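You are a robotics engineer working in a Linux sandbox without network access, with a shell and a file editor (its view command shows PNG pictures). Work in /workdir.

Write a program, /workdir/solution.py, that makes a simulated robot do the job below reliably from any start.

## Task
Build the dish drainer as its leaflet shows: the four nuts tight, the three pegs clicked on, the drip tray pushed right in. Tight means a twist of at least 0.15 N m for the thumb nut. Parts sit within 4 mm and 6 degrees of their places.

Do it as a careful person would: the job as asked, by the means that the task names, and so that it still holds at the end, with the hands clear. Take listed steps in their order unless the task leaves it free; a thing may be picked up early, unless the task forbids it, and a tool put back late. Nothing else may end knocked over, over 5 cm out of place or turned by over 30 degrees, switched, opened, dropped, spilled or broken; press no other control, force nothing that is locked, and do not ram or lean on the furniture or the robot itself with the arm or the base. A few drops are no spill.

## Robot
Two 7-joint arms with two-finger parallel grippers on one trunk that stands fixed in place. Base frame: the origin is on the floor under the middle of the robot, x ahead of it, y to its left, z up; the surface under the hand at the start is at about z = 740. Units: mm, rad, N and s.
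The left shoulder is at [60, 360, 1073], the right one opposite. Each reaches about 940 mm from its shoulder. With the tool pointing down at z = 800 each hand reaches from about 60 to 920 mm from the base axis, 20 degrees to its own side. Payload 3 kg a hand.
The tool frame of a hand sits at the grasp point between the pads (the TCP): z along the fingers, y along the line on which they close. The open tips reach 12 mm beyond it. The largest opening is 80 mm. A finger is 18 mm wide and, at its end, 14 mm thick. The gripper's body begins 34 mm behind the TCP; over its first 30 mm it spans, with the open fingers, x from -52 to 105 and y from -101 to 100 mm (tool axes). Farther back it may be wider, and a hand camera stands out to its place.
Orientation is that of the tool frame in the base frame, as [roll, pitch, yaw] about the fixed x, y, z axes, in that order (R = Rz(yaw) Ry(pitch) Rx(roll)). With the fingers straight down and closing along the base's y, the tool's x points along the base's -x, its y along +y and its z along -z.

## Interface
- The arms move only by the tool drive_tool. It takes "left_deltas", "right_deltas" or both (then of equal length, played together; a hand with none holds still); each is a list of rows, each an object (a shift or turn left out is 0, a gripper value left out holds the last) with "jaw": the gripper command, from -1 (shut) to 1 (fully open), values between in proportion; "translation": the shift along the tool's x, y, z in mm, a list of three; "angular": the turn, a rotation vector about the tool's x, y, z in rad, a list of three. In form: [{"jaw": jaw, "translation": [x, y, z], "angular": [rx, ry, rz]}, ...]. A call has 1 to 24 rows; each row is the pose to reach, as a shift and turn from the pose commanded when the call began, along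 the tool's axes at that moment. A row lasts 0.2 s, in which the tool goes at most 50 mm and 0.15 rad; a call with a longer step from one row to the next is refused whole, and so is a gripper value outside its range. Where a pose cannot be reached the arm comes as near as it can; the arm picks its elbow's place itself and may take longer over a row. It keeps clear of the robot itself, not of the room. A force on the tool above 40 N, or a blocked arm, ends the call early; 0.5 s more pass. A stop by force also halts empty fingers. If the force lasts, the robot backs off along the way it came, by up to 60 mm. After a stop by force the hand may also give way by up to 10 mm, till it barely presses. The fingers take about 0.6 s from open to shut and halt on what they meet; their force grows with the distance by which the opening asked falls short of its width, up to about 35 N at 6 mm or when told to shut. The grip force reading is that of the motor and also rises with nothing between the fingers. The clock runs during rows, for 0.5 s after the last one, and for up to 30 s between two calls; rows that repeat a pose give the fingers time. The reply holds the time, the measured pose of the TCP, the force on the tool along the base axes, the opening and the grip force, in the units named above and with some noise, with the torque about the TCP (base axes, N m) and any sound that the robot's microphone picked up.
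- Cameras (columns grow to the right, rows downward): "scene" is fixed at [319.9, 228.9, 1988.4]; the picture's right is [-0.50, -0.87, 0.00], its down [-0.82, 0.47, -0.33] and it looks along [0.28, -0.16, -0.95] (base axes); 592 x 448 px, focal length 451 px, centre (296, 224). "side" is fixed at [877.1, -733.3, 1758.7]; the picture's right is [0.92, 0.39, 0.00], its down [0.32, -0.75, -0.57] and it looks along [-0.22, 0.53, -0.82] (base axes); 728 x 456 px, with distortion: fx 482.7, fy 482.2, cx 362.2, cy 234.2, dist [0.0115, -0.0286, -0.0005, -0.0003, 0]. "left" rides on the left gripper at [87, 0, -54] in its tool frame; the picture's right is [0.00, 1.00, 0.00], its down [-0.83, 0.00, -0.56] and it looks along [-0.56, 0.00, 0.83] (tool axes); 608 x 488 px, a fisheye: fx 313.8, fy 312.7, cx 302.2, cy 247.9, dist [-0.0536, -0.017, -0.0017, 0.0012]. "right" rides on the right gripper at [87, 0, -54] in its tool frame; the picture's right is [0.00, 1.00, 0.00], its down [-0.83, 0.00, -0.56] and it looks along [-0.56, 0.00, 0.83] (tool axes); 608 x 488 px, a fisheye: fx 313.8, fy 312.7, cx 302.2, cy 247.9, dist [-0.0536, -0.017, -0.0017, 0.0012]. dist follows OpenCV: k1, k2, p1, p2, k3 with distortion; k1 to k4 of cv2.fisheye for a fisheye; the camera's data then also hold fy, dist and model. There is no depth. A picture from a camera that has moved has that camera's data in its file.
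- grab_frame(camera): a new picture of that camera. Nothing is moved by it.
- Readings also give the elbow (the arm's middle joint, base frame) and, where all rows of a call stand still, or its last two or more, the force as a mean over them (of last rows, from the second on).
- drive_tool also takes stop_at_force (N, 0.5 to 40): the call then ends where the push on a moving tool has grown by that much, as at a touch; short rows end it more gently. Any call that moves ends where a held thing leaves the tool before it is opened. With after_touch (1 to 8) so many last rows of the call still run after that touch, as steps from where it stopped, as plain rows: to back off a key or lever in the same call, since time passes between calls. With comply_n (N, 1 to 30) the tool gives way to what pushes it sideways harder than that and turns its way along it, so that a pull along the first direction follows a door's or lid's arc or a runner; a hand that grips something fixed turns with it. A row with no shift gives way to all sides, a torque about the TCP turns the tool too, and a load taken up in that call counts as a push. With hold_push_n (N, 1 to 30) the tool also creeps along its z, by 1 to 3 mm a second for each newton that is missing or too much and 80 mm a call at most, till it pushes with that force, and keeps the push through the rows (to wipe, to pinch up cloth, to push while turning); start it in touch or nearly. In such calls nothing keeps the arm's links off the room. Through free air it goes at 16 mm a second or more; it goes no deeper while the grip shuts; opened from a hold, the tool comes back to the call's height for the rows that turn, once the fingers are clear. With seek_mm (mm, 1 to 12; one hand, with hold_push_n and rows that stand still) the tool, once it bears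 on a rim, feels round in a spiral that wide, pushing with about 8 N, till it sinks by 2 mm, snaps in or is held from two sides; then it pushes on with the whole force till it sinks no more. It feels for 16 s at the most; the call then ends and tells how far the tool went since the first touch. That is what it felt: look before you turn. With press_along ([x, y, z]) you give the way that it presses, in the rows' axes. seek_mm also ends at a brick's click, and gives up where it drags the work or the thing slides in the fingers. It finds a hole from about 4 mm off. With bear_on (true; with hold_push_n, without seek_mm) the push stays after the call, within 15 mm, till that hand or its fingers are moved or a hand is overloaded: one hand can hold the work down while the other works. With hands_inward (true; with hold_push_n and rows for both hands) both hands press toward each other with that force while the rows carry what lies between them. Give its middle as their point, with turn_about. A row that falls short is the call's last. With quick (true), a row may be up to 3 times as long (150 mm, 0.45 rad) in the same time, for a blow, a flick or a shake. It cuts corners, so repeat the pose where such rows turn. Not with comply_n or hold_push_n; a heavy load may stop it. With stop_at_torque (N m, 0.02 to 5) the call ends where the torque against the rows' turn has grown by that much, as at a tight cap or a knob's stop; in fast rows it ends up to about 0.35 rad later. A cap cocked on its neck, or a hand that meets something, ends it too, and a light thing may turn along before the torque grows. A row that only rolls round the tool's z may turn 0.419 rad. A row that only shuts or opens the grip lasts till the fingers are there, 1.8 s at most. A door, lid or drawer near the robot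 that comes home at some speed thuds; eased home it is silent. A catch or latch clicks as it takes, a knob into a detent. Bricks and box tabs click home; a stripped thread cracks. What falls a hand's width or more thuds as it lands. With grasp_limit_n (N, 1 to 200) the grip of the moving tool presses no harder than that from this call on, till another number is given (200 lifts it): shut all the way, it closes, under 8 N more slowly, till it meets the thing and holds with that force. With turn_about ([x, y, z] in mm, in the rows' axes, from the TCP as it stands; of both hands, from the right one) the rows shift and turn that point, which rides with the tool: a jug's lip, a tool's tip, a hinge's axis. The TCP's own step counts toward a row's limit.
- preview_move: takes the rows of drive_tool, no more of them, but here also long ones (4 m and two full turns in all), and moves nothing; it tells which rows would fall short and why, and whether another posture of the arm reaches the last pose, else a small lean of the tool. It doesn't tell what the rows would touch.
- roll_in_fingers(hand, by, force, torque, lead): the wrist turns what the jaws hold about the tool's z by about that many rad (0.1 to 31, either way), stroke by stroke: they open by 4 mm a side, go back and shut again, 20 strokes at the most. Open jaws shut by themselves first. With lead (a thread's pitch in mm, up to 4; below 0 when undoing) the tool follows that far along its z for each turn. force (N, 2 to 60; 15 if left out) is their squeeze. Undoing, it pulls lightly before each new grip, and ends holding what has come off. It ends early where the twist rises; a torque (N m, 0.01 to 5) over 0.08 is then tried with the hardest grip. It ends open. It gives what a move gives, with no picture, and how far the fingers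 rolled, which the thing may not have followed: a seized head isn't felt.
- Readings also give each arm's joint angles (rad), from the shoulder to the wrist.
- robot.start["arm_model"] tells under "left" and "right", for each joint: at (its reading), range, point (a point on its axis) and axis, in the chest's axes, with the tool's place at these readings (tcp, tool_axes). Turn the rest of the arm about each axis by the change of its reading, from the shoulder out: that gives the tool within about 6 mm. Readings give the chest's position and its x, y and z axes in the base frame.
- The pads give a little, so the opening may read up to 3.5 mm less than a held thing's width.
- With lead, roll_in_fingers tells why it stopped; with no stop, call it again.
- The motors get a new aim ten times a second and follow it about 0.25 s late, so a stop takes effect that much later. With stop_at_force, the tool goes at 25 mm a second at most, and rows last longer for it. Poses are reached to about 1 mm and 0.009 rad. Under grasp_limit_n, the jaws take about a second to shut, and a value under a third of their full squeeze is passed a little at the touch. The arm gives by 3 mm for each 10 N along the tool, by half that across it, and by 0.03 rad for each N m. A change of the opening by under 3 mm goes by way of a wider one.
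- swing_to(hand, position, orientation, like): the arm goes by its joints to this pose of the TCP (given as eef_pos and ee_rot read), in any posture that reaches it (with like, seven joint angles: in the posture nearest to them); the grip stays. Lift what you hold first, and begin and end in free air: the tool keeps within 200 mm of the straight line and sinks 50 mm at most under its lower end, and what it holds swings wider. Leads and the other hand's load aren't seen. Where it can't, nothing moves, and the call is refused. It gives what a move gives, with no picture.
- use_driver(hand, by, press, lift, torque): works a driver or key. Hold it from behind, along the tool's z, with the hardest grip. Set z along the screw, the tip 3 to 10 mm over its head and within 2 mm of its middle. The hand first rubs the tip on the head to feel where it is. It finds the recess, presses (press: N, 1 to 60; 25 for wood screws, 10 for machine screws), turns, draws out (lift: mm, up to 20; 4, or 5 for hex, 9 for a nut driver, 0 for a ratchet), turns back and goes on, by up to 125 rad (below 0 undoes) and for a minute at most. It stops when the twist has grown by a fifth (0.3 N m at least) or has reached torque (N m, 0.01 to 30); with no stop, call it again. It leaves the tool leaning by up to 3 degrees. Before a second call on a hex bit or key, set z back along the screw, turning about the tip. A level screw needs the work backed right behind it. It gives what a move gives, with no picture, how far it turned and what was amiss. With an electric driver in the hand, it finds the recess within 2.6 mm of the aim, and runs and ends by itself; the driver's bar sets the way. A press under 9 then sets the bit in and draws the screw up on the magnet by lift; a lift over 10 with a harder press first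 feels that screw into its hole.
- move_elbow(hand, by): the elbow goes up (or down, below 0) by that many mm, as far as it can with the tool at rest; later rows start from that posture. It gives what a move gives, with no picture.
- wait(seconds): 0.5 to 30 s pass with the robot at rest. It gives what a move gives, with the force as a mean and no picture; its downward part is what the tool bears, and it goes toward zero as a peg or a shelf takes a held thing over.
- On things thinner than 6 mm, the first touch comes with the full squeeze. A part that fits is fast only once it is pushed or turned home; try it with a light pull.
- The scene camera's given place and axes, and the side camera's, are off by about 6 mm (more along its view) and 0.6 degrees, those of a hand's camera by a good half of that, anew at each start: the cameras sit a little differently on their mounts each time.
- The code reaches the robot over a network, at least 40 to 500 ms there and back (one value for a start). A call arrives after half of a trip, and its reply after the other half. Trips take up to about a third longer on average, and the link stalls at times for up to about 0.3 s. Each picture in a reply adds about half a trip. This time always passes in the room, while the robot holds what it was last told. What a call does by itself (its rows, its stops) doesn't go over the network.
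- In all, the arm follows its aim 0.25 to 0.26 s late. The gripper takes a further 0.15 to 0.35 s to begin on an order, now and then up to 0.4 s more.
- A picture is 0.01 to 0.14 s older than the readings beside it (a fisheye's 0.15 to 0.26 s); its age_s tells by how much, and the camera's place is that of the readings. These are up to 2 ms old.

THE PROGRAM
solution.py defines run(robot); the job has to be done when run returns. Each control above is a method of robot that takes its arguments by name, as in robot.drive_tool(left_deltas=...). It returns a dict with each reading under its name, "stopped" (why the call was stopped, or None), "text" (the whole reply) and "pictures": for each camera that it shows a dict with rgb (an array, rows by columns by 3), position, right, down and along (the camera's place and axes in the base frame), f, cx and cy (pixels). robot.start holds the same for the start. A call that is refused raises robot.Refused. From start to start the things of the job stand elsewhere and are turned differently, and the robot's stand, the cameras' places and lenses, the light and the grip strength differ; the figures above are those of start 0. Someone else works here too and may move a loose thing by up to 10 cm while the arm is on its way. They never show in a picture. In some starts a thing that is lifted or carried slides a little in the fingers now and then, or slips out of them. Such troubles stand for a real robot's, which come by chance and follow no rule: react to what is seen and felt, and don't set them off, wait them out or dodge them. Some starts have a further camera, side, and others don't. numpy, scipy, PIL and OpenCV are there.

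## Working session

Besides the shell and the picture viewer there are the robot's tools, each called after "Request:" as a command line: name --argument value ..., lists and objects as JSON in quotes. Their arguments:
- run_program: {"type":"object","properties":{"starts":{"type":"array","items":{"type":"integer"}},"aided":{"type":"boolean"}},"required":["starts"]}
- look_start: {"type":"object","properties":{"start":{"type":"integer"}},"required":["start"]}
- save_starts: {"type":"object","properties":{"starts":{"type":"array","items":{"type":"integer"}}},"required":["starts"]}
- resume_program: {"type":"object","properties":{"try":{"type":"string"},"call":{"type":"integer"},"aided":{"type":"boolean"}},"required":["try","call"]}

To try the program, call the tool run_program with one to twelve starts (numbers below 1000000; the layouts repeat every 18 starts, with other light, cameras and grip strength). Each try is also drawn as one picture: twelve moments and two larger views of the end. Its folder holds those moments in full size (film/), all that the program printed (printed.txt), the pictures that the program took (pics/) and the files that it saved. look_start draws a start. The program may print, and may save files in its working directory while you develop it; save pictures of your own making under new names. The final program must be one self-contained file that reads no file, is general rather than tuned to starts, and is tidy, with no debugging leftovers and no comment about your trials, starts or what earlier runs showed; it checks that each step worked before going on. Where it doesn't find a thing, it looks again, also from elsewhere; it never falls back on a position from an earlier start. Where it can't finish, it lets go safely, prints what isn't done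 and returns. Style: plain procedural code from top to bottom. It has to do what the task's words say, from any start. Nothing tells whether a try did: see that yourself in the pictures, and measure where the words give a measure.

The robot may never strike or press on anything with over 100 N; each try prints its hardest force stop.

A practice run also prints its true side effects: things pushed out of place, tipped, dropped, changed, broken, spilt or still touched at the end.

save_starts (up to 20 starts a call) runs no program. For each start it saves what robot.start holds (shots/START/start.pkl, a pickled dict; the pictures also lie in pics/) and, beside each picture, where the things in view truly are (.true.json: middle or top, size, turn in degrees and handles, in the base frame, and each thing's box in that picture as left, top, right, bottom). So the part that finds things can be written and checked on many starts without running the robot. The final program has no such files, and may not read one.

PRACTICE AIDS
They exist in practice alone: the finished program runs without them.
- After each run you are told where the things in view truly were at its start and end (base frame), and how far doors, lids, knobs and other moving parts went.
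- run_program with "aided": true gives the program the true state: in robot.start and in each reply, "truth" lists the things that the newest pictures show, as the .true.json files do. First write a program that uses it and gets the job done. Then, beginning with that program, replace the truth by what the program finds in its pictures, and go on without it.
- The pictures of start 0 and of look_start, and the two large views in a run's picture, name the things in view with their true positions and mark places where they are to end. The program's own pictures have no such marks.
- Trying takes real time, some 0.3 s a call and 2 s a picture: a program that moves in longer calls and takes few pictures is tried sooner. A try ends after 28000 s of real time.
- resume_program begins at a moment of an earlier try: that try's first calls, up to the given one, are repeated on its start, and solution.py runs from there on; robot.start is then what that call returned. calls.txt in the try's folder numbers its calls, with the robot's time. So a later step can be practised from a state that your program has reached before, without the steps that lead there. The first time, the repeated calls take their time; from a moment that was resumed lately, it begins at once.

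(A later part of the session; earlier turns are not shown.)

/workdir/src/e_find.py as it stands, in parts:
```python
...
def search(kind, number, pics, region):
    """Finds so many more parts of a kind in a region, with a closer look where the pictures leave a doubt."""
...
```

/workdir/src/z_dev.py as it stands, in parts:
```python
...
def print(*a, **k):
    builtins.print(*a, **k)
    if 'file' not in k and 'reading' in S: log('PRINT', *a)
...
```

```bash
cd /workdir && cat src/d_move.py src/c_arm.py
```

```text
# ---------------------------------------------------------------- moving the hands

CAMERA = np.array([86.5, 0.0, -53.7])
GAZE = np.array([-0.562, 0.0, 0.827])
OPEN_GROUND = np.array([540.0, 280.0])  # where, on its own side, a hand can turn any way


def tool(hand, reading=None):
    reading = reading or S['reading']
    T = shift(*reading[hand + '_eef_pos'])
    T[:3, :3] = Rotation.from_euler('xyz', reading[hand + '_ee_rot']).as_matrix()
    return T


def force(hand):
    return np.array(S['reading'].get(hand + '_mean force') or S['reading'][hand + '_wrist_force'])


def opening(hand):
    return S['reading'][hand + '_gripper_width']


def others(*excepted):
    return [thing for thing in S['things'] if not any(thing is other for other in excepted)]


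def aim(hand):
    """The pose last commanded, unless the arm has ended up elsewhere."""
    return S['aim'][hand] if coincide(S['aim'][hand], tool(hand), 1.8, 0.8) else tool(hand)


def call(name, **arguments):
    """Runs one of the robot's controls and keeps track of what the hands hold.  Tells why it stopped, or None."""
    try:
        S['reading'] = getattr(S['robot'], name)(**arguments)
    except S['robot'].Refused as refusal:
        raise Trouble('a move was refused: %s' % refusal)
    stopped, load = S['reading']['stopped'], S['load']
    if load:
        load['pose'] = tool(S['hand']) @ inv(load['grip'])
        if opening(S['hand']) < load['style']['narrow'] / 3:
            S['load'] = None
            load.update(lost=True, pose=raised(load['pose'], S['table'] - points_of([load])[:, 2].min()))
            load.pop('seat', None)
            raise Trouble('the %s slipped out of the fingers' % load['kind'])
    return stopped


def drive(hand, poses, width=None, **options):
    """One call of drive_tool through these poses.  Tells why it stopped, or None."""
    start = aim(hand)
    rows, last = [], np.zeros(3)
    for T in poses:
        angular = rotvec(inv(start) @ T)
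        if angular @ last < 0 and np.linalg.norm(last) > 2:
            angular -= 2 * np.pi * unit(angular)
        rows.append({'translation': spot(inv(start) @ T).tolist(), 'angular': angular.tolist()})
        last = angular
    if width is not None:
        rows = [dict(row, jaw=float(np.clip(width / 40 - 1, -1, 1))) for row in rows]
    stopped = call('drive_tool', **{hand + '_deltas': rows}, **options)
    S['aim'][hand] = tool(hand) if stopped or 'hold_push_n' in options else poses[-1]
    return stopped


def move(hand, goal, stride=45.0, swing=8.0, rest=0, **options):
    """Goes in a straight line to the goal, and rests there for so many rows.  Tells why it stopped, or None."""
    poses = resampled([aim(hand), goal], stride, swing, True) + [goal] * rest
    for k in range(0, len(poses), 24):
        stopped = drive(hand, poses[k:k + 24], **options)
        if stopped:
            return stopped
    return None


def route(hand, goal):
    """Tool poses that lead round by the joints to the goal, well over everything in between; or None."""
    start, load = aim(hand), S['load']
    q = np.array([S['reading'][hand + '_joint angles'], postures(hand, [goal])[0][0]])
    count = int(max(apart(start, goal)[0] / 25, np.abs(q[1] - q[0]).max() / 0.12)) + 4
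    share = np.linspace(0, 1, count + 1)
    poses = forward(hand, q[0] + np.outer(share, q[1] - q[0]))[0]
    poses = [between(start @ inv(poses[0]) @ T, goal @ inv(poses[-1]) @ T, s) for T, s in zip(poses, share)]
    home = shoulder(hand)[:2]
    radius = np.interp(share, [0, 1], [np.linalg.norm(spot(T)[:2] - home) for T in (start, goal)])
    track = np.array([home + r * unit(spot(T)[:2] - home) for T, r in zip(poses, radius)])
    aside, arch = unit((track[-1] - track[0] + 1e-6)[::-1] * [1, -1]), np.abs(np.sin(np.pi * share)) ** 0.7
    detours = [(far * aside, 1) for far in (0, 70, -70, 140, -140)]
    detours.append((OPEN_GROUND * [1, SIDE[hand]] - track.mean(0), arch))
    height = np.interp(share, [0, 1], np.minimum([start[2, 3], goal[2, 3]], CEILING))
    scene = max(opening(hand), 40), others(load), load
    _, end_gaps, end_out = trial(hand, [start, goal], *scene)
    hang = max(12, start[2, 3] - points_of([load])[:, 2].min()) if load else 12
    safe = max(S['table'] + 135 + hang, S['lowest']) if apart(start, goal)[0] > 60 else 0
    best = (np.inf, None)
    for top in sorted(np.arange(height.min(), CEILING + 1, 25), key=lambda z: (z < safe, abs(z - safe))):
        for detour, rise in detours:
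            points = np.column_stack([track + np.outer(arch, detour), height + rise * np.maximum(top - height, 0)])
            path = resampled([start] + [placed(T, point) for T, point in zip(poses, points)] + [goal], 15, 8)
            play, gap, out = trial(hand, path, *scene)
            away = np.array([[np.hypot(*(spot(T) - spot(end))[:2]) + apart(T, end)[1] for end in (start, goal)]
                             for T in path])
            wanted = np.minimum((end_gaps - 2 + np.maximum(away - 10, 0) / 3).min(1), 23)
            strain = 300 * max(0.03 - play[2:-2].min(initial=1), 0)
            fault = max((wanted - gap).max(), 0) + strain + max(out.max() - end_out.max() - 5, 0) / 5
            if fault == 0:
                return path
            if (gap > np.minimum(wanted - 3, 5)).all() and strain < 20 and out.max() < end_out.max() + 25:
                best = min(best, (fault, path), key=lambda item: item[0])
    return best[1]


def resampled(path, stride, swing, gentle=False):
    """A path as even steps of at most this shift and turn; if gentle, with shorter ones at its ends."""
    length = np.cumsum([0] + [max(np.divide(apart(a, b), (stride, swing))) + 1e-6 for a, b in zip(path, path[1:])])
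    count = int(length[-1]) + 1
    speed = np.array([0.25, 0.6] + [1.0] * (count - 1) + [0.6, 0.25]) if gentle and count > 1 else np.ones(count)
    where = np.interp(np.cumsum(speed) / speed.sum() * length[-1], length, np.arange(len(path)))
    index = np.minimum(where.astype(int), len(path) - 2)
    return [between(path[k], path[k + 1], at - k) for k, at in zip(index, where)]


def travel(hand, goal, width=None):
    """Brings the hand, with what it holds, through free air to the goal; the other one makes room first."""
    if S['hand'] != hand:
        park()
        S['hand'] = hand
    pace = (25, 4.5) if S['load'] and S['load']['kind'] in ('frame', 'basket', 'tray') else (45, 8)
    path = route(hand, goal)
    if not path:
        raise Trouble('there is no free way for the %s hand' % hand)
    poses = resampled([aim(hand)] + path, *pace, True) + [goal]
    for leg in np.array_split(poses, (len(poses) + 15) // 16):
        if not drive(hand, leg, width) and not coincide(tool(hand), leg[-1], 1.8, 0.8):
            call('wait', seconds=0.5)
        raise_elbow(hand)
        if not coincide(tool(hand), leg[-1], 8, 4):
            raise Trouble('the %s hand did not get to its place' % hand)


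def raise_elbow(hand):
    """Brings back an elbow that has swung out sideways, or an upper arm that has wound itself round."""
    q, now = postures(hand, [tool(hand)])[0], np.array(S['reading'][hand + '_joint angles'])
    if abs(q[0, 0] - now[0]) > 1.5:
        _, gap, out = trial(hand, forward(hand, np.linspace(now, q[0], 12))[0], 80, others(S['load']), S['load'])
        if gap.min() > 25 and out.max() < 10:
            call('swing_to', hand=hand, position=S['reading'][hand + '_eef_pos'],
                 orientation=S['reading'][hand + '_ee_rot'], like=q[0].tolist())
    miss = forward(hand, q)[1][0, 3] - S['reading'][hand + '_elbow']
    if np.linalg.norm(miss) > 50:
        call('move_elbow', hand=hand, by=float(max(miss[2], 0) + 10))


def park():
    travel(S['hand'], placed(pointing(0), PARKED * [1, SIDE[S['hand']], 1]))


def settle(hand, goal, within, point=(0, 0, 0), tries=4):
    """Corrects the arm until this point of the tool is where the goal puts it, but not down into what it bears on."""
    for attempt in range(tries):
        now = tool(hand)
        miss = apply(goal, point) - apply(now, point)
        if force(hand)[2] > 2.5:
            miss[2] = max(miss[2], 0)
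        if apart(now, goal)[1] > 0.8 and attempt < 2:
            target = goal @ inv(now) @ aim(hand)
        elif np.linalg.norm(miss * [1, 1, 0.5]) > within:
            target = shift(*miss * (0.7 if np.linalg.norm(miss) < 1.5 else 1)) @ aim(hand)
        else:
            return
        move(hand, target, stride=10, swing=3, rest=2)


def grip(hand, width, **options):
    """Opens or shuts the fingers.  Tells why that was stopped, or None."""
    return drive(hand, [aim(hand)] * 3, width, **options)


def looking(target, distance, yaw, pitch):
    """The tool pose from which its camera has the target in the middle of the picture."""
    T = pointing(yaw, pitch)
    return placed(T, np.asarray(target, float) - apply(T, CAMERA + distance * GAZE))


def in_sight(camera, target, things):
    """Whether none of these things is near the line from the camera to the target."""
    points = points_of(things) - target
    along = np.clip(points @ unit(camera - target), 25, np.linalg.norm(camera - target))
    return np.linalg.norm(points - np.outer(along, unit(camera - target)), axis=1).min(initial=99) > 14


def hand_for(point):
    """The hand that is to look at a point."""
    return S['hand'] if S['load'] or abs(point[1]) < 150 else 'left' if point[1] > 0 else 'right'


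def views(target, distance, subject=None, pitches=(0, 0), hand=None, earlier=()):
    """Pictures of a point (after the earlier ones), each from a free place on another side of it."""
    hand, load, pics = hand or hand_for(target), S['load'], list(earlier)
    options = np.array([(distance * far, yaw, tilt) for far in (1, 1.35, 1.8) for yaw in range(0, 360, 20)
                        for tilt in (-25, -12, 0, 12, 25, 38)])
    poses = np.array([looking(target, *option) for option in options])
    q, play = postures(hand, poses)
    usable = np.flatnonzero((play > 0.1) & (poses[:, 2, 3] > S['lowest']) & (poses[:, 2, 3] < CEILING))
    base = 4 * np.maximum(0.3 - play, 0) + 4 * np.maximum(-0.3 - q[:, 1], 0) + 1.5 * options[:, 0] / distance
    _, gap, out = trial(hand, poses[usable], 80, others(load), load)
    blocked = [not in_sight(apply(T, CAMERA), target, others(load, subject)) for T in poses[usable]]
    base[usable] += out / 20 + 2.5 * np.array(blocked)
    usable = usable[(gap > 20) & (out < 12)]
    if not len(usable):
        raise Trouble('the %s hand finds no place to look from' % hand)
    for pitch in pitches:
        cost = base + 0.2 * np.abs(q - S['reading'][hand + '_joint angles']).sum(1) + np.abs(options[:, 2] - pitch) / 25
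        for pic in pics:
            cost += 3 * np.maximum(poses[:, :2, 1] @ pic['tool'][:2, 1], 0) ** 2
            cost += 50 * np.maximum(poses[:, :3, :3] @ GAZE @ pic['axes'][2] - 0.8, 0)
        ranked = poses[usable[cost[usable].argsort()]]
        travel(hand, next((T for T in ranked[:30:3] if route(hand, T)), ranked[0]), None if load else 80)
        pics.append(picture(hand))
    return pics

# ---------------------------------------------------------------- what an arm can reach and what it would touch

def forward(hand, q):
    """The tool poses for these rows of joint angles, with a point and the axis of each joint."""
    arm, start = S['robot'].start['arm_model'][hand], S['robot'].start
    point, axis = np.array(arm['point']), np.array(arm['axis'])
    screw = np.zeros((7, 4, 4))
    screw[:, :3, :3], screw[:, :3, 3] = np.cross(np.eye(3), axis[:, None]), np.cross(point, axis)
    angle = (q - arm['at']).T[:, :, None, None]
    links = np.eye(4) + np.sin(angle) * screw[:, None] + (1 - np.cos(angle)) * (screw @ screw)[:, None]
    T = framed(start['chest position'], start['chest axes'])
    for k in range(7):
        T = links[k] = T @ links[k]
    points = np.einsum('knij,kj->nki', links[..., :3, :3], point) + links[..., :3, 3].transpose(1, 0, 2)
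    return T @ framed(arm['tcp'], arm['tool_axes']), points, np.einsum('knij,kj->nki', links[..., :3, :3], axis)


def postures(hand, goals):
    """The joint angles, elbow up, for these tool poses, and how much play (rad) the arm has left in each."""
    goals = np.asarray(goals)
    low, high = np.transpose(S['robot'].start['arm_model'][hand]['range'])
    low[3] = STRETCHED_ELBOW
    q = np.tile([0, 0.2, 0, 2.0, 0, 1.0, 0], (len(goals), 1))
    centre = (low[6] + high[6]) / 2
    for step in range(16):
        T, points, axes = forward(hand, q)
        error = np.hstack([(goals[:, :3, 3] - T[:, :3, 3]) / 300,
                           Rotation.from_matrix(goals[:, :3, :3] @ T[:, :3, :3].transpose(0, 2, 1)).as_rotvec()])
        if step == 0:
            out = goals[:, :3, 3] - points[:, 0]
            q[:, 0] = np.arctan2(out[:, 1], out[:, 0]) * axes[:, 0, 2]
            q[:, 6] = (error[:, 5] - q[:, 0] * axes[:, 0, 2]) * axes[:, 6, 2]
            continue
        J = np.concatenate([np.cross(axes, T[:, None, :3, 3] - points) / 300, axes], 2)
        relief = (np.maximum(low + 0.5 - q, 0) - np.maximum(q - high + 0.5, 0)) * 0.6 * (6 < step < 13)
        rest = error[..., None] - J.transpose(0, 2, 1) @ relief[..., None]
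        change = relief + (J @ np.linalg.solve(J.transpose(0, 2, 1) @ J + 0.001 * np.eye(6), rest))[..., 0]
        q += change / np.maximum(1, np.abs(change).max(1, keepdims=True) / 0.35)
        q[:, 6] = centre + wrap(q[:, 6] - centre, 2 * np.pi)
    swivel = np.abs(np.sin(q[:, 1]) * np.sin(q[:, 2]))
    play = np.minimum(np.minimum(q - low, high - q).min(1), 0.55 - swivel)
    return q, play - 30 * np.linalg.norm(error, axis=1)


def shoulder(hand):
    return forward(hand, np.zeros((1, 7)))[1][0, 0]


def cloud(kind):
    """Points all over a part, in its own axes."""
    if kind not in S['clouds']:
        points = []
        for piece in SHAPES[kind]:
            faces = piece[ConvexHull(piece).simplices]
            steps = np.linspace(0, 1, int(np.linalg.norm(np.ptp(piece, axis=0)) / 5) + 2)[:, None, None, None]
            points.append((faces + steps * (np.roll(faces, 1, axis=1) - faces)).reshape(-1, 3))
        points = np.vstack(points)
        S['clouds'][kind] = points[np.unique(np.round(points / 5), axis=0, return_index=True)[1]]
    return S['clouds'][kind]


def points_of(things):
    return np.vstack([np.zeros((0, 3))] + [apply(thing['pose'], cloud(thing['kind'])) for thing in things])


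def middle(thing):
    return apply(thing['pose'], MIDDLE[thing['kind']])


def on_map(name, points):
    """The values of one of the table's maps under these points."""
    cells = np.clip(np.round((points[..., :2] - GRID[0, 0]) / CELL).astype(int), 0, np.array(MAP) - 1)
    return S[name][cells[..., 0], cells[..., 1]]


def ground(points, outside=0.01, inside=0.0):
    """The height of the table or a board under these points.  It rises evenly across a board's edge,
    between these distances from it."""
    return S['table'] + np.interp(on_map('off_boards', points), [-inside, outside], [BOARD, 0])


def hand_boxes(width):
    """The fingers (the first four) and the body of a hand as (x0, x1, y0, y1, z0, z1) in the tool's axes."""
    y = width / 2
    return np.array([(-9, 9, y, y + 15, -7, 12), (-9, 9, -y - 15, -y, -7, 12),
                     (-11, 11, y + 5, y + 25, -34, -7), (-11, 11, -y - 25, -y - 5, -34, -7),
                     (-21, 21, -102, 102, -50, -34), (-32, 32, -102, 102, -100, -50), (-52, -20, -25, 25, -76, -40),
                     (75, 110, -22, 22, -80, -44), (20, 100, -15, 15, -110, -65),
                     (-50, 50, -50, 50, -265, -100)], float)


def gap_to_boxes(points, boxes):
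    outside = np.maximum(np.maximum(boxes[:, None, ::2] - points, points - boxes[:, None, 1::2]), 0)
    return np.sqrt(np.einsum('bpk,bpk->bp', outside, outside).min(initial=1e6))


def trial(hand, poses, width, things, load=None):
    """For each tool pose: the play left to the arm, the least gap that the arm and its load keep to
    these things, the table, the arms' feet and the idle arm, and how far the hand sticks out of the
    room known to be free."""
    q, play = postures(hand, poses)
    joints = forward(hand, q)[1]
    points, boxes = points_of(things), hand_boxes(width)
    feet = shoulder(hand)[:2] * [[1, 1], [1, -1]]
    body = np.vstack([block(*box) for box in boxes[4:]])
    tips = np.vstack([block(*box) for box in boxes[:2]])
    gap, out = np.zeros(len(q)), np.zeros(len(q))
    for k in np.flatnonzero(play > -0.2):
        T = poses[k]
        own, corners, ends = apply(inv(T), points), apply(T, body), apply(T, tips)
        forearm = joints[k, 5] + np.outer([0, 0.25, 0.5], joints[k, 3] - joints[k, 5])
        wrist = np.array([joints[k, 5], apply(T, [0, 0, -205])])
        gaps = [gap_to_boxes(own[(np.abs(own - [20, 0, -120]) < [140, 140, 180]).all(1)], boxes),
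                cdist(forearm, points).min(initial=1e3) - 70, forearm[:, 2].min() - 70 - S['table'],
                (corners[:, 2] - ground(corners, 40)).min(), 5 * (ends[:, 2] - ground(ends, 5, 6)).min(),
                cdist(corners[:, :2], feet).min() - ARM_FOOT, cdist(wrist[:, :2], feet[1:]).min() - OTHER_ARM,
                gap_to_boxes(wrist * [1, -SIDE[hand], 1] - PARKED, IDLE_ARM) - 115]
        if load:
            bounds = np.stack([cloud(load['kind']).min(0), cloud(load['kind']).max(0)], 1).ravel()
            gaps.append(gap_to_boxes(apply(load['grip'], own), bounds[None]))
            corners = np.vstack([corners, apply(T @ inv(load['grip']), block(*bounds))])
        gap[k], out[k] = min(gaps), on_map('off_room', corners).max()
    return play, gap, out


def effort(hand, poses, width, things):
    """For each tool pose, how awkward it is to work there: 0 if easy, infinite if it can't be done."""
    play, gap, out = trial(hand, poses, width, things)
    beyond = np.maximum(-SIDE[hand] * np.asarray(poses)[:, 1, 3] - 100, 0)
    cost = 6 * np.maximum(0.35 - play, 0) + 3 * np.maximum(1 - gap / 20, 0) ** 2 + out / 20 + beyond / 150
    return np.where((play > 0.05) & (gap > 2), cost, np.inf)
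```

```bash
cd /workdir && cat src/z_dev.py | head -60; sed -n '700,760p' runs/033_start1003/calls.log | cut -c1-260
```

```text
import pickle, time, sys, traceback
np.set_printoptions(suppress=True, linewidth=200, precision=2)
L, R = 'left', 'right'
ORIGIN = {'drainer frame': (-28.5, 0, -36), 'drainer drip tray': (0, 16, -12), 'upper basket': (0, 8.5, -26.3), 'drainer cutlery cup': (0, 0, -50),
          'square post': (0, 0, -83.5), 'thumb nut': (0, 0, -9.4), 'glass peg': (0, 0, -31)}
KIND = {'drainer frame': 'frame', 'drainer drip tray': 'tray', 'upper basket': 'basket', 'drainer cutlery cup': 'cup', 'square post': 'post', 'thumb nut': 'nut', 'glass peg': 'peg'}
def truth(name, T=None):
    out = []
    for t in T or S['robot'].start['truth']:
        if name in t['name'] and t['name'] in ORIGIN:
            P = shift(*t['centre']) @ turn(z=t['yaw']) @ shift(*ORIGIN[t['name']]); P[2, 3] = t['foot_top_z'][0]; out.append(P)
    return out
def pp(T): return '%s y%.1f t%s' % (spot(T).round(1), heading(T), np.degrees(np.arcsin(np.clip(T[:2, 2], -1, 1))).round(1))
def now(): return '%6.1f #%d' % (S['reading']['time_s'], S.get('calls', 0))
import builtins
def log(*a):
    if 'fake' in sys.argv[0] or '/tmp/' in sys.argv[0]: return builtins.print(now(), '  ' * S.get('depth', 0), *a)
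    with open('dev.log', 'a') as f: builtins.print(now(), '  ' * S.get('depth', 0), *a, file=f)
def print(*a, **k):
    builtins.print(*a, **k)
    if 'file' not in k and 'reading' in S: log('PRINT', *a)
def true_near(thing):
    c = middle(thing); T = [t for t in S.get('truth', []) if KIND.get(t['name']) == thing['kind']]
    if not T: return ''
    t = min(T, key=lambda t: np.linalg.norm(t['centre'] - c)); o = -np.array(ORIGIN[t['name']])
    return 'ERR %s y%.0f tilt %s' % ((apply(thing['pose'], o) - t['centre']).round(1), wrap(heading(thing['pose']) - t['yaw'], 360 / SYMMETRY[thing['kind']]), t['tilt'])
def wrapped(name, before=None, after=None, nest=False):
    f = globals()[name]
    def g(*a, **k):
        if before: before(*a, **k)
        S['depth'] = S.get('depth', 0) + nest
        try: r = f(*a, **k)
        finally: S['depth'] = S.get('depth', 0) - nest
        if after: after(r, *a, **k)
        return r
    globals()[name] = g
def _called(r, name, **k):
    t = S['reading']['text']; h = S['hand']
    rd = S['reading']; rows = k.get(h + '_deltas', [])
    with open('calls.log', 'a') as f:
        print(now(), sys._getframe(3).f_code.co_name, '<'.join(fr.name for fr in traceback.extract_stack()[-5:-13:-1] if fr.name not in ('g', 'follow', 'drive', 'persist', 'build', 'run')), name, h[0], len(rows), rows and np.round(rows[-1].get('translation', 0), 1), {a: b for a, b in k.items() if 'deltas' not in a},
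              'STOP ' + r[:90] if r else '', spot(tool(h)), 'F', force(h), 'M', rd[h + '_moment'], 'w', opening(h), 'q', np.round(rd[h + '_joint angles'], 2), 'e', np.round(rd[h + '_elbow']), file=f)
    extra = [l for l in t.split('\n') if l and not l.startswith(('stops so far', 'stopped', 'left_', 'right_', 'chest', 'time', 'truth', 'the right tool went', 'the left tool went', 'left joints', 'right joints'))]
    if (r and not any(w in r for w in ('force on the tool changed', 'torque grew'))) or extra: log('!', name, (r or '')[:230], extra, spot(tool(h)), force(h))
def _count(*a, **k): S['calls'] = S.get('calls', 0) + 1
wrapped('call', _count, _called)
def picture(hand):
    _count(); r = S['robot'].grab_frame(camera=hand); S['truth'] = r.get('truth', [])
    pic = prepared(hand, r['pictures'][hand], opening(hand))
    with open('shot_%04d.pkl' % S['calls'], 'wb') as f:
        pickle.dump({'pic': {k: v for k, v in r['pictures'][hand].items() if k != 'rgb'}, 'png': cv2.imencode('.png', pic['rgb'])[1], 'hand': hand, 'truth': S['truth'],
                     'read': {k: v for k, v in S['reading'].items() if k not in ('pictures', 'truth')},
                     'S': {k: S.get(k) for k in ('camera', 'mount', 'things', 'load', 'frame', 'table', 'calibrated', 'neutral', 'hand')}}, f)
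    return pic
def checkpoint(step, *a):
    log('==', step.__name__, *a); S['step'] = step.__name__, a, len(mounted('peg'))
    with open('state_%04d.pkl' % S.get('calls', 0), 'wb') as f:
        pickle.dump({k: v for k, v in S.items() if k not in ('robot', 'reading', 'clouds', 'truth')}, f)
wrapped('persist', checkpoint)
1819.8 #812 roll make_tight<fit_nut drive_tool l 1 [0. 0. 0.] {}  [458.8 196.4 941. ] F [-1.3  3.2  0.5] M [0.0, -0.05, 0.17] w 25.0 q [ 0.2  -0.14  0.19  2.61  0.04  0.67  0.86] e [  94.  336. 1396.]
1820.8 #813 roll make_tight<fit_nut drive_tool l 1 [0. 0. 0.] {}  [458.8 196.5 941.1] F [ 1.5 -0.4 -0.4] M [-0.07, -0.06, 0.2] w 25.0 q [ 0.21 -0.14  0.18  2.61  0.04  0.67  0.8 ] e [  93.  338. 1395.]
1821.7 #814 roll make_tight<fit_nut drive_tool l 1 [0. 0. 0.] {}  [458.7 196.3 941. ] F [-0.5  0.7 -0.7] M [-0.02, -0.02, 0.16] w 25.3 q [ 0.21 -0.14  0.18  2.61  0.03  0.67  0.75] e [  93.  338. 1395.]
1823.4 #815 roll make_tight<fit_nut drive_tool l 1 [0. 0. 0.] {}  [458.8 196.4 941. ] F [-0.6  0.3  0.9] M [0.03, -0.01, 0.03] w 24.9 q [ 0.22 -0.14  0.18  2.61  0.03  0.66  0.69] e [  93.  338. 1395.]
1824.3 #816 roll make_tight<fit_nut drive_tool l 1 [0. 0. 0.] {}  [459.  196.4 940.9] F [ 1.3 -0.2  0.9] M [0.05, 0.02, 0.16] w 24.9 q [ 0.22 -0.14  0.17  2.61  0.03  0.66  0.64] e [  93.  338. 1395.]
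1825.2 #817 roll make_tight<fit_nut drive_tool l 1 [0. 0. 0.] {}  [458.4 196.2 940.8] F [0.4 0.4 0.3] M [0.04, -0.05, 0.2] w 25.2 q [ 0.23 -0.14  0.17  2.61  0.03  0.67  0.57] e [  93.  338. 1395.]
1826.1 #818 roll make_tight<fit_nut drive_tool l 1 [0. 0. 0.] {}  [458.4 196.2 940.8] F [-0.1  0.   0.4] M [0.02, 0.01, 0.19] w 25.2 q [ 0.23 -0.14  0.16  2.61  0.03  0.67  0.51] e [  93.  338. 1395.]
1830.1 #819 roll fit_nut<<module> drive_tool l 10 [0.  0.  0.6] {'stop_at_torque': 0.1}  [458.4 196.2 940.3] F [1.7 0.3 0.7] M [-0.04, 0.02, -0.01] w 25.4 q [ 0.52 -0.14 -0.13  2.61 -0.04  0.67 -3.31] e [  98.  350. 1397.]
1835.2 #820 roll fit_nut<<module> drive_tool l 16 [0. 0. 0.] {'grasp_limit_n': 12}  [458.3 195.9 940.2] F [-0.18 -0.01 -0.14] M [0.01, -0.04, 0.04] w 25.3 q [ 0.11 -0.14  0.29  2.61  0.04  0.67  1.72] e [  92.  331. 1397.]
1836.2 #821 roll fit_nut<<module> drive_tool l 13 [0.  0.  0.7] {'stop_at_torque': 0.1} STOP stopped in row 2 (left hand): the torque grew by the amount asked; the commanded pose is n [458.3 195.4 940.5] F [-0.8 -1.7 -0.5] M [0.03, 0.05, 0.05] w 25.6 q [ 0.12 
1837.5 #822 drive grip<make_tight<fit_nut drive_tool l 3 [0. 0. 0.] {'grasp_limit_n': 200}  [458.3 195.4 940.5] F [-0.18 -0.21  0.05] M [0.04, -0.03, -0.04] w 25.1 q [ 0.12 -0.14  0.28  2.61  0.05  0.67  1.68] e [  92.  331. 1397.]
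1838.5 #823 roll make_tight<fit_nut drive_tool l 1 [0. 0. 0.] {}  [458.4 195.7 940.5] F [0.3 0.8 0.2] M [0.0, 0.0, 0.21] w 25.5 q [ 0.12 -0.14  0.28  2.6   0.05  0.67  1.63] e [  92.  331. 1397.]
1839.4 #824 roll make_tight<fit_nut drive_tool l 1 [0. 0. 0.] {}  [458.4 195.8 940.5] F [-0.3  0.3 -0.4] M [0.04, 0.0, 0.21] w 25.6 q [ 0.12 -0.14  0.27  2.61  0.05  0.67  1.57] e [  92.  331. 1397.]
1840.3 #825 roll make_tight<fit_nut drive_tool l 1 [0. 0. 0.] {}  [458.4 195.9 940.5] F [0.4 0.5 0.7] M [-0.02, 0.03, 0.24] w 25.4 q [ 0.13 -0.14  0.27  2.61  0.04  0.67  1.51] e [  91.  334. 1397.]
1841.3 #826 roll make_tight<fit_nut drive_tool l 1 [0. 0. 0.] {}  [458.4 195.9 940.5] F [ 0.  -0.3  0.2] M [0.02, 0.04, 0.14] w 25.4 q [ 0.13 -0.14  0.26  2.61  0.04  0.67  1.45] e [  91.  334. 1397.]
1842.2 #827 roll make_tight<fit_nut drive_tool l 1 [0. 0. 0.] {}  [458.6 196.1 940.2] F [ 1.4  0.5 -0.1] M [-0.01, 0.0, 0.11] w 25.4 q [ 0.14 -0.14  0.26  2.61  0.04  0.67  1.38] e [  91.  334. 1397.]
1843.2 #828 roll make_tight<fit_nut drive_tool l 1 [0. 0. 0.] {}  [458.7 196.3 940.2] F [ 0.7  0.2 -0.1] M [-0.01, -0.01, 0.13] w 25.4 q [ 0.14 -0.14  0.25  2.61  0.04  0.67  1.33] e [  91.  334. 1397.]
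1844.1 #829 roll make_tight<fit_nut drive_tool l 1 [0. 0. 0.] {}  [458.7 196.3 940.2] F [-0.5 -0.8  0.2] M [-0.04, -0.02, 0.17] w 25.4 q [ 0.15 -0.14  0.25  2.61  0.04  0.67  1.27] e [  92.  337. 1398.]
1845.0 #830 roll make_tight<fit_nut drive_tool l 1 [0. 0. 0.] {}  [458.5 196.  940.2] F [-0.9  0.3 -0.4] M [-0.03, -0.01, 0.12] w 25.2 q [ 0.15 -0.14  0.24  2.61  0.04  0.67  1.2 ] e [  92.  337. 1398.]
1846.0 #831 roll make_tight<fit_nut drive_tool l 1 [0. 0. 0.] {}  [458.6 196.1 940.2] F [ 1.3  0.6 -0.1] M [-0.17, -0.06, 0.13] w 24.8 q [ 0.16 -0.14  0.24  2.61  0.03  0.67  1.16] e [  92.  337. 1398.]
1846.9 #832 roll make_tight<fit_nut drive_tool l 1 [0. 0. 0.] {}  [458.5 196.  940.2] F [-1.5 -0.6 -0.2] M [-0.02, 0.02, 0.19] w 24.9 q [ 0.16 -0.14  0.24  2.61  0.03  0.66  1.1 ] e [  92.  337. 1398.]
1847.8 #833 roll make_tight<fit_nut drive_tool l 1 [0. 0. 0.] {}  [458.5 196.  940.2] F [-0.2 -0.3  0. ] M [0.0, 0.02, 0.14] w 25.0 q [ 0.17 -0.14  0.23  2.61  0.04  0.67  1.03] e [  94.  332. 1394.]
1848.8 #834 roll make_tight<fit_nut drive_tool l 1 [0. 0. 0.] {}  [458.4 196.  940.2] F [-0.4 -1.   0.1] M [-0.03, -0.03, 0.14] w 25.3 q [ 0.17 -0.14  0.22  2.61  0.04  0.67  0.98] e [  91.  338. 1395.]
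1849.7 #835 roll make_tight<fit_nut drive_tool l 1 [0. 0. 0.] {}  [458.5 196.1 940.2] F [-0.3 -0.1 -0.1] M [0.0, 0.0, 0.13] w 25.3 q [ 0.18 -0.14  0.22  2.61  0.04  0.67  0.91] e [  91.  338. 1395.]
1850.7 #836 roll make_tight<fit_nut drive_tool l 1 [0. 0. 0.] {}  [458.5 196.1 940.2] F [ 0.2 -0.4  0.3] M [0.04, -0.04, 0.13] w 25.3 q [ 0.18 -0.14  0.22  2.61  0.04  0.67  0.85] e [  91.  338. 1395.]
1851.6 #837 roll make_tight<fit_nut drive_tool l 1 [0. 0. 0.] {}  [458.4 196.  940.2] F [ 0.3 -0.9 -1.2] M [-0.02, -0.03, 0.2] w 25.3 q [ 0.19 -0.14  0.21  2.61  0.04  0.66  0.79] e [  91.  338. 1395.]
1852.5 #838 roll make_tight<fit_nut drive_tool l 1 [0. 0. 0.] {}  [458.3 196.  940.2] F [-0.5 -0.2  0. ] M [-0.01, -0.03, 0.15] w 25.3 q [ 0.19 -0.14  0.21  2.61  0.03  0.66  0.74] e [  91.  338. 1395.]
1853.5 #839 roll make_tight<fit_nut drive_tool l 1 [0. 0. 0.] {}  [458.2 196.  940.2] F [-0.9  0.8 -1.1] M [-0.01, -0.04, 0.09] w 25.2 q [ 0.2  -0.14  0.2   2.61  0.03  0.66  0.68] e [  92.  336. 1399.]
1854.4 #840 roll make_tight<fit_nut drive_tool l 1 [0. 0. 0.] {}  [458.1 196.  940.2] F [-2.2 -0.3  1.2] M [0.01, -0.05, 0.05] w 24.8 q [ 0.2  -0.14  0.2   2.61  0.03  0.67  0.62] e [  94.  334. 1395.]
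1855.3 #841 roll make_tight<fit_nut drive_tool l 1 [0. 0. 0.] {}  [458.3 196.1 940.2] F [ 0.   0.9 -0.2] M [-0.02, -0.04, 0.14] w 25.0 q [ 0.2  -0.14  0.19  2.61  0.03  0.67  0.56] e [  94.  334. 1395.]
1856.2 #842 roll make_tight<fit_nut drive_tool l 1 [0. 0. 0.] {}  [458.3 196.1 940.2] F [-0.4 -0.9 -0.1] M [0.03, 0.03, 0.13] w 25.1 q [ 0.21 -0.14  0.19  2.61  0.03  0.67  0.5 ] e [  94.  334. 1395.]
1857.8 #843 drive grip<release<recover drive_tool l 3 [0. 0. 0.] {}  [458.3 196.1 940.2] F [-0.01  0.08  0.  ] M [0.0, 0.04, -0.02] w 42.1 q [ 0.21 -0.14  0.19  2.61  0.03  0.67  0.5 ] e [  94.  334. 1395.]
1859.9 #844 drive move<release<recover drive_tool l 7 [  0.   0. -50.] {}  [457.7 195.6 990.2] F [-0.6 -1.  -0.4] M [-0.01, -0.03, 0.02] w 42.1 q [ 0.22 -0.24  0.18  2.56  0.05  0.82  0.48] e [  58.  347. 1400.]
1863.8 #845 drive travel<views<seen_on_seat<fit_nut drive_tool l 11 [ 14.6 -19.1 -56.7] {}  [ 445.7  174.3 1047.4] F [-0.1 -0.1  0.2] M [0.03, 0.01, 0.0] w 80.0 q [ 0.12 -0.35  0.32  2.49  0.12  0.99  1.4 ] e [  23.  336. 1396.]
1868.2 #847 drive travel<views<seen_on_seat<fit_nut drive_tool l 14 [-27.7  -0.8   0. ] {}  [ 460.3  197.6 1046.2] F [ 0.7 -0.5 -0.3] M [-0.01, 0.02, 0.0] w 80.0 q [ 0.33 -0.32  0.05  2.48  0.02  0.98 -0.3 ] e [  39.  363. 1399.]
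1871.5 #848 drive travel<views<seen_on_seat<fit_nut drive_tool l 13 [ 4.  23.8 -0. ] {}  [ 471.8  218.7 1046.7] F [ 0.2 -0.3 -0.3] M [-0.02, 0.0, 0.02] w 80.0 q [ 0.49 -0.31 -0.16  2.47 -0.06  0.98 -1.72] e [  50.  383. 1401.]
1876.7 #850 drive travel<close_on<fit_nut drive_tool l 14 [-26.9   0.1  56.8] {}  [458.8 195.8 989.8] F [-0.3 -0.2 -0.5] M [-0.02, 0.01, -0.01] w 42.1 q [ 0.35 -0.23  0.04  2.56  0.01  0.82 -0.41] e [  64.  358. 1399.]
1880.3 #852 drive move<close_on<fit_nut drive_tool l 9 [-0.  0. 50.] {'stop_at_force': 8}  [458.3 196.  939.8] F [ 0.3 -0.4  0.2] M [0.02, 0.0, 0.0] w 42.1 q [ 0.35 -0.13  0.04  2.6   0.    0.67 -0.4 ] e [  96.  344. 1396.]
1882.6 #853 drive grip<close_on<fit_nut drive_tool l 3 [-0.  0.  0.] {'grasp_limit_n': 200}  [458.4 196.2 939.9] F [0.17 0.11 0.2 ] M [0.11, -0.05, -0.1] w 24.7 q [ 0.35 -0.13  0.04  2.6   0.    0.67 -0.4 ] e [  96.  344. 1396.]
1883.7 #854 roll fit_nut<<module> drive_tool l 8 [0.  0.  0.4] {'stop_at_torque': 0.1} STOP stopped in row 2 (left hand): the torque grew by the amount asked; the commanded pose is n [458.5 196.  939.9] F [ 0.5 -1.5  0.2] M [-0.04, -0.06, 0.06] w 25.3 q [ 0.36
1885.0 #855 drive grip<make_tight<fit_nut drive_tool l 3 [ 0. -0.  0.] {'grasp_limit_n': 200}  [458.5 196.  939.9] F [ 0.51 -1.4  -0.01] M [0.01, 0.0, 0.01] w 25.3 q [ 0.36 -0.13  0.04  2.6   0.    0.67 -0.56] e [  96.  344. 1396.]
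1886.0 #856 roll make_tight<fit_nut drive_tool l 1 [0. 0. 0.] {}  [458.3 196.2 939.9] F [-0.6  0.5  0.3] M [-0.01, -0.02, 0.16] w 25.3 q [ 0.36 -0.13  0.03  2.6   0.    0.67 -0.62] e [  97.  343. 1398.]
1886.9 #857 roll make_tight<fit_nut drive_tool l 1 [0. 0. 0.] {}  [458.3 196.2 939.9] F [ 0.3 -0.3 -0.6] M [0.04, -0.02, 0.19] w 25.3 q [ 0.36 -0.13  0.03  2.6   0.    0.67 -0.68] e [  97.  343. 1398.]
1887.8 #858 roll make_tight<fit_nut drive_tool l 1 [0. 0. 0.] {}  [458.2 196.3 939.9] F [-0.7 -0.3  0.1] M [0.02, -0.04, 0.17] w 25.3 q [ 0.37 -0.13  0.02  2.6   0.    0.67 -0.74] e [  97.  343. 1398.]
1888.8 #859 roll make_tight<fit_nut drive_tool l 1 [0. 0. 0.] {}  [458.3 196.2 939.9] F [-0.4 -0.3 -0.2] M [-0.02, 0.0, 0.11] w 25.3 q [ 0.37 -0.13  0.02  2.6   0.    0.67 -0.79] e [  97.  343. 1398.]
1889.7 #860 roll make_tight<fit_nut drive_tool l 1 [0. 0. 0.] {}  [458.3 196.1 939.9] F [ 0.3 -0.5  0. ] M [0.01, 0.01, 0.11] w 25.4 q [ 0.38 -0.13  0.01  2.6  -0.    0.67 -0.85] e [  97.  343. 1398.]
1890.7 #861 roll make_tight<fit_nut drive_tool l 1 [0. 0. 0.] {}  [458.3 196.1 939.9] F [0.  0.9 0.7] M [-0.02, 0.0, 0.16] w 24.9 q [ 0.38 -0.13  0.01  2.6  -0.    0.67 -0.92] e [  97.  343. 1398.]
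1891.6 #862 roll make_tight<fit_nut drive_tool l 1 [0. 0. 0.] {}  [458.2 196.3 939.9] F [-0.4 -0.5  0.7] M [0.03, 0.0, 0.21] w 24.9 q [ 0.39 -0.13  0.    2.6  -0.    0.67 -0.97] e [  99.  344. 1397.]
1892.5 #863 roll make_tight<fit_nut drive_tool l 1 [0. 0. 0.] {}  [458.2 196.3 939.9] F [-0.4  0.2  0.5] M [-0.01, 0.02, 0.16] w 25.1 q [ 0.39 -0.13  0.    2.61 -0.    0.67 -1.03] e [  99.  344. 1397.]
1893.5 #864 roll make_tight<fit_nut drive_tool l 1 [0. 0. 0.] {}  [458.2 196.3 939.9] F [ 0.1 -0.6  0.4] M [0.04, 0.03, 0.15] w 25.2 q [ 0.39 -0.13 -0.    2.61 -0.    0.67 -1.09] e [  99.  344. 1397.]
1894.4 #865 roll make_tight<fit_nut drive_tool l 1 [0. 0. 0.] {}  [458.2 196.5 939.9] F [-0.6  1.  -0.1] M [-0.01, 0.04, 0.16] w 25.2 q [ 0.4  -0.13 -0.01  2.61 -0.01  0.67 -1.15] e [  99.  344. 1397.]
1895.4 #866 roll make_tight<fit_nut drive_tool l 1 [0. 0. 0.] {}  [458.2 196.5 939.9] F [0.  0.1 0.5] M [-0.02, -0.01, 0.14] w 25.2 q [ 0.4  -0.13 -0.01  2.61 -0.01  0.67 -1.21] e [  99.  344. 1397.]
1896.4 #867 roll make_tight<fit_nut drive_tool l 1 [0. 0. 0.] {}  [458.3 196.6 940. ] F [ 0.3  0.3 -0.4] M [0.01, 0.0, 0.19] w 25.2 q [ 0.41 -0.13 -0.02  2.61 -0.01  0.67 -1.27] e [  99.  346. 1396.]
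1897.3 #868 roll make_tight<fit_nut drive_tool l 1 [0. 0. 0.] {}  [458.3 196.5 940. ] F [ 0.4 -0.4  0.8] M [0.0, 0.03, 0.11] w 25.2 q [ 0.41 -0.13 -0.02  2.61 -0.01  0.67 -1.33] e [  99.  346. 1396.]
1898.2 #869 roll make_tight<fit_nut drive_tool l 1 [0. 0. 0.] {}  [458.2 196.4 940. ] F [ 0.7 -1.1 -0.1] M [0.01, 0.03, 0.12] w 25.1 q [ 0.42 -0.13 -0.03  2.61 -0.01  0.67 -1.4 ] e [  99.  346. 1396.]
1899.2 #870 roll make_tight<fit_nut drive_tool l 1 [0. 0. 0.] {}  [458.3 196.4 940. ] F [-0.5  0.  -0.2] M [-0.04, -0.01, 0.15] w 25.0 q [ 0.42 -0.13 -0.03  2.61 -0.01  0.67 -1.44] e [  99.  346. 1396.]
1900.1 #871 roll make_tight<fit_nut drive_tool l 1 [0. 0. 0.] {}  [458.3 196.6 940. ] F [-0.3  0.   0.7] M [-0.01, -0.02, 0.21] w 25.2 q [ 0.42 -0.13 -0.04  2.61 -0.01  0.67 -1.5 ] e [  99.  346. 1396.]
1901.0 #872 roll make_tight<fit_nut drive_tool l 1 [0. 0. 0.] {}  [458.4 196.7 940. ] F [ 0.4 -0.2  0.9] M [-0.02, -0.01, 0.2] w 25.3 q [ 0.43 -0.13 -0.04  2.61 -0.01  0.67 -1.56] e [  99.  346. 1396.]
1902.1 #873 roll make_tight<fit_nut drive_tool l 1 [0. 0. 0.] {}  [458.5 196.8 940. ] F [-1.1  2.3  0. ] M [0.04, -0.07, 0.17] w 25.3 q [ 0.43 -0.13 -0.04  2.61 -0.01  0.67 -1.62] e [  97.  346. 1398.]
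1903.0 #874 roll make_tight<fit_nut drive_tool l 1 [0. 0. 0.] {}  [458.5 196.7 940. ] F [ 0.5 -0.2  0.1] M [0.01, -0.04, 0.18] w 25.3 q [ 0.44 -0.13 -0.05  2.61 -0.01  0.67 -1.69] e [  97.  346. 1398.]
1904.0 #875 roll make_tight<fit_nut drive_tool l 1 [0. 0. 0.] {}  [458.4 196.5 940. ] F [ 0.   3.1 -0.4] M [0.0, 0.01, 0.1] w 25.3 q [ 0.44 -0.13 -0.05  2.61 -0.02  0.67 -1.75] e [  97.  346. 1398.]
```

```bash
cd /workdir && cat runs/033_start1003/dev.log | grep -n -i "nut" | cut -c1-200 | head -80; cat runs/033_start1003/printed.txt | cut -c1-200; ls runs/033_start1003 | head -20
```

```text
8: 127.4 #49  found nut ['[ 330.1 -244.   747.8] y0.0 t[0. 0.]', '[ 381.  -193.   747.8] y0.0 t[0. 0.]', '[ 325.7 -440.7  739.8] y0.0 t[0. 0.]', '[ 271.3 -261.2  739.8] y0.0 t[0. 0.]']
86: 855.9 #359  == fit_nut
87: 884.8 #371  located nut [ 271.1 -261.1  739.8] y0.0 t[0. 0.] 0.80 
88: 924.4 #385  closed left nut cost 3.5 pitch 12 w 25.1 path 0
94: 978.6 #404  on seat nut [-1.4 -0.3  5.6] y14.3 t[0. 0.] 
95: 994.2 #412  closed left nut cost 1.1 pitch 0 w 25.1 path 0
104:1159.2 #513  PRINT A nut is tight at 0.27 N m.
105:1159.2 #513  == fit_nut
106:1182.6 #522  located nut [ 325.4 -440.6  739.8] y0.0 t[0. 0.] 0.99 
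107:1203.0 #527  closed right nut cost 3.3 pitch 32 w 25.4 path 2
117:1252.0 #552  on seat nut [-0.6 -0.9  4.3] y121.3 t[0. 0.] 
118:1266.0 #557  closed right nut cost 1.3 pitch 0 w 25.0 path 0
121:1359.6 #597  PRINT A nut is tight at 0.18 N m.
122:1359.6 #597  == fit_nut
123:1377.6 #603  FIND AGAIN nut
124:1395.5 #612  found nut ['[ 373.9 -323.7  747.8] y0.0 t[0. 0.]']
125:1412.2 #618  located nut [ 373.7 -323.3  747.8] y0.0 t[0. 0.] 0.96 
126:1427.2 #622  closed right nut cost 3.5 pitch 0 w 25.0 path 0
133:1527.9 #660  PRINT A nut is tight at 0.24 N m.
134:1527.9 #660  == fit_nut
135:1553.5 #666  located nut [ 381.1 -192.7  747.8] y0.0 t[0. 0.] 0.98 
136:1588.4 #676  closed left nut cost 2.0 pitch 0 w 25.2 path 0
153:1856.2 #842  PRINT Setback: the nut does not get tight.
156:1871.5 #849  on seat nut [-0.  -1.2 -0.6] y88.9 t[ 0.5 -0. ] 
157:1882.6 #853  closed left nut cost 2.4 pitch 0 w 24.7 path 0
168:1993.3 #956  PRINT A nut is tight at 0.25 N m.
A nut is tight at 0.27 N m.
A nut is tight at 0.18 N m.
A nut is tight at 0.24 N m.
Setback: the nut does not get tight.
A nut is tight at 0.25 N m.
The dish drainer is built.
calls.log
calls.txt
dev.log
film
film.png
pics
printed.txt
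shot_0003.pkl
shot_0005.pkl
shot_0008.pkl
shot_0010.pkl
shot_0014.pkl
shot_0016.pkl
shot_0019.pkl
shot_0021.pkl
shot_0023.pkl
shot_0026.pkl
shot_0030.pkl
shot_0036.pkl
shot_0040.pkl
```

```bash
cd /workdir && python3 - <<'E'
import re,glob,numpy as np
for d in sorted(glob.glob('runs/033_*')):
    L=open(d+'/calls.log').read().split('\n')
    out=[];cur=None
    for l in L:
        if 'grip<make_tight' in l:
            cur=[];out.append((l.split()[1],l.split('drive_tool ')[1][0],re.search(r'\}\s+\[(.*?)\]',l).group(1),cur))
        elif 'roll make_tight' in l:
            m=eval(re.search(r'M (\[.*?\])',l).group(1));cur.append(m[2])
    print(d)
    for n,h,p,c in out: print('  ',n,h,p.split()[-1],' '.join('%d'%round(x*100) for x in c))
E
```

```text
runs/033_start1000
   #469 l 938.9 7 9 10 15 16 17 27 28
   #546 r 938.8 6 12 11 6 13 17 19 18 23 25
   #609 l 939.4 2 6 6 15 16 13 20 16 17 23 30
   #669 l 939.8 7 4 5 7 8 11 16 14 16 15 16 33
runs/033_start1001
   #476 l 939.1 -2 1 5 3 5 5 3 3 4 4 5 5 6 7 5 9 6 5 10 6
   #500 l 939.5 18 26 25
   #557 r 939. 8 3 -3 4 3 -2 1 6 2 5 6 4 8 11 11 11 10 13 11 12
   #579 r 939.2 15 27 30
   #632 r 942.3 12 9 13 14 13 12 12 16 14 14 19 11 21 22 27
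   #694 r 940.5 4 8 9 11 13 8 20 28
runs/033_start1002
   #462 r 940.2 9 12 11 10 22 25
   #527 l 939.9 8 6 14 18 26 27
   #584 r 939.3 5 4 5 12 9 4 11 4 17 5 22 18 18 27 22
   #665 r 939.7 6 3 6 6 8 7 12 10 20 22 18 22 23 21 4 30 17
runs/033_start1003
   #430 l 939.8 8 15 11 17 17 21 18 17 18 19 14 9 14 22 15 22 20 20 14 14
   #452 l 940. 25 14 14 16 14 15 8 14 21 22 24 22 16 16 10 10 10 20 24 18
   #476 l 939.5 16 23 19 22 11 16 12 12 11 18 17 17 14 14 16 9 10 11 22 14
   #501 l 939.5 23 20 21 19 15 9 12 12 32 21
   #575 r 939.5 7 7 14 11 19 18 20 17 16 15 19 12 16 19 19 22 19 18 19 14
   #650 r 939.1 6 12 12 16 22 20 21 27
   #706 l 940.3 1 2 4 0 9 12 14 13 11 16 19 21 14 15 20 19 14 7 15 8
   #728 l 941.5 17 17 14 10 13 18 17 19 13 13 17 12 13 13 15 17 21 19 2 19
   #751 l 940.1 17 18 15 14 13 13 14 20 23 22 18 13 15 14 13 10 18 18 16 19
   #774 l 940.4 21 19 11 15 13 9 9 10 21 15 17 14 13 11 15 9 14 19 23 21
   #798 l 940.1 20 13 19 12 12 11 4 11 20 18 24 21 14 17 20 16 3 16 20 19
   #822 l 940.5 21 21 24 14 11 13 17 12 13 19 14 14 13 13 20 15 9 5 14 13
   #855 l 939.9 16 19 17 11 11 16 21 16 15 16 14 19 11 12 15 21 20 17 18 10
   #878 l 939.5 18 12 9 2 12 13 10 20 18 17 7 10 15 16 11 19 17 23 15 12
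   #900 l 940.7 21 22 16 17 14 17 19 8 9 19 24 17 12 13 17 8 11 10 15 25
   #924 l 939.8 21 17 20 15 17 16 5 13 16 21 24 21 15 17 13 16 10 17 21 18
   #946 l 940. 19 17 10 15 15 16 27 22
runs/033_start1004
   #441 r 939.5 14 12 13 18 22 31
   #519 r 939.3 8 9 12 20 15 23 24
   #582 l 938.9 5 3 5 5 11 7 10 18 19 19 23 24
   #665 r 939.9 6 4 5 14 11 15 17 18 26 37
runs/033_start1005
   #444 r 941.1 2 2 5 1 4 3 4 2 7 9 8 15 17 19 22 26
   #510 r 941.2 0 7 7 3 15 18 14 18 20 21 21 19 16 22 36
   #574 r 939.4 6 16 16 20 30
   #730 l 940.6 7 7 10 4 17 8 11 11 11 11 17 12 15 20 22 28
runs/033_start1006
   #483 r 939.6 4 4 10 13 13 14 10 18 19 24 22
   #541 r 940.4 5 5 5 7 5 9 9 13 19 22 9 13 17 10 17 20 19 17 16 21
   #565 r 940.9 15 11 13 15 11 16 24 20 18 17 18 10 8 14 20 28
   #633 r 940. 6 17 2 12 8 13 7 11 11 16 14 17 14 20 15 16 16 22 21 22
   #700 r 940.4 5 1 3 11 11 14 16 11 12 19 18 20 20 22 24
runs/033_start1007
   #456 l 938.9 3 -1 3 8 10 6 11 10 12 12 13 24 25
   #534 l 939. 5 7 9 11 9 11 10 6 10 11 11 11 18 11 22 24 27
   #603 r 939.2 11 12 11 17 22 18 18 14 20 27
   #662 r 939.8 9 10 9 10 11 12 13 15 19 18 34
runs/033_start1008
   #536 r 939. 13 10 12 19 19 26 32
   #587 r 938.5 5 5 11 15 3 13 9 13 8 8 12 11 14 17 13 13 12 9 13 8
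   #611 r 938.2 23 22 21 23 29
   #665 r 940.4 13 12 19 24 24
   #747 l 940.4 2 5 1 -3 9 16 18 19 20 24 23
runs/033_start1009
   #445 l 939.5 -4 1 1 7 5 1 5 3 4 1 1 2 4 5 7 7 8 9 6 8
   #467 l 939.3 23 24
   #520 r 939.9 10 8 18 23 21 19 28
   #582 r 940.5 5 13 11 10 17 27 30
   #633 r 942.6 11 10 22 17 26 27
runs/033_start1010
   #469 r 939.9 10 6 8 10 16 17 19 22 27
   #526 r 939.2 7 9 18 18 20 29
   #571 r 939.7 6 5 11 9 6 12 13 16 22 25
   #646 l 940.2 4 0 5 14 15 31
runs/033_start1011
```

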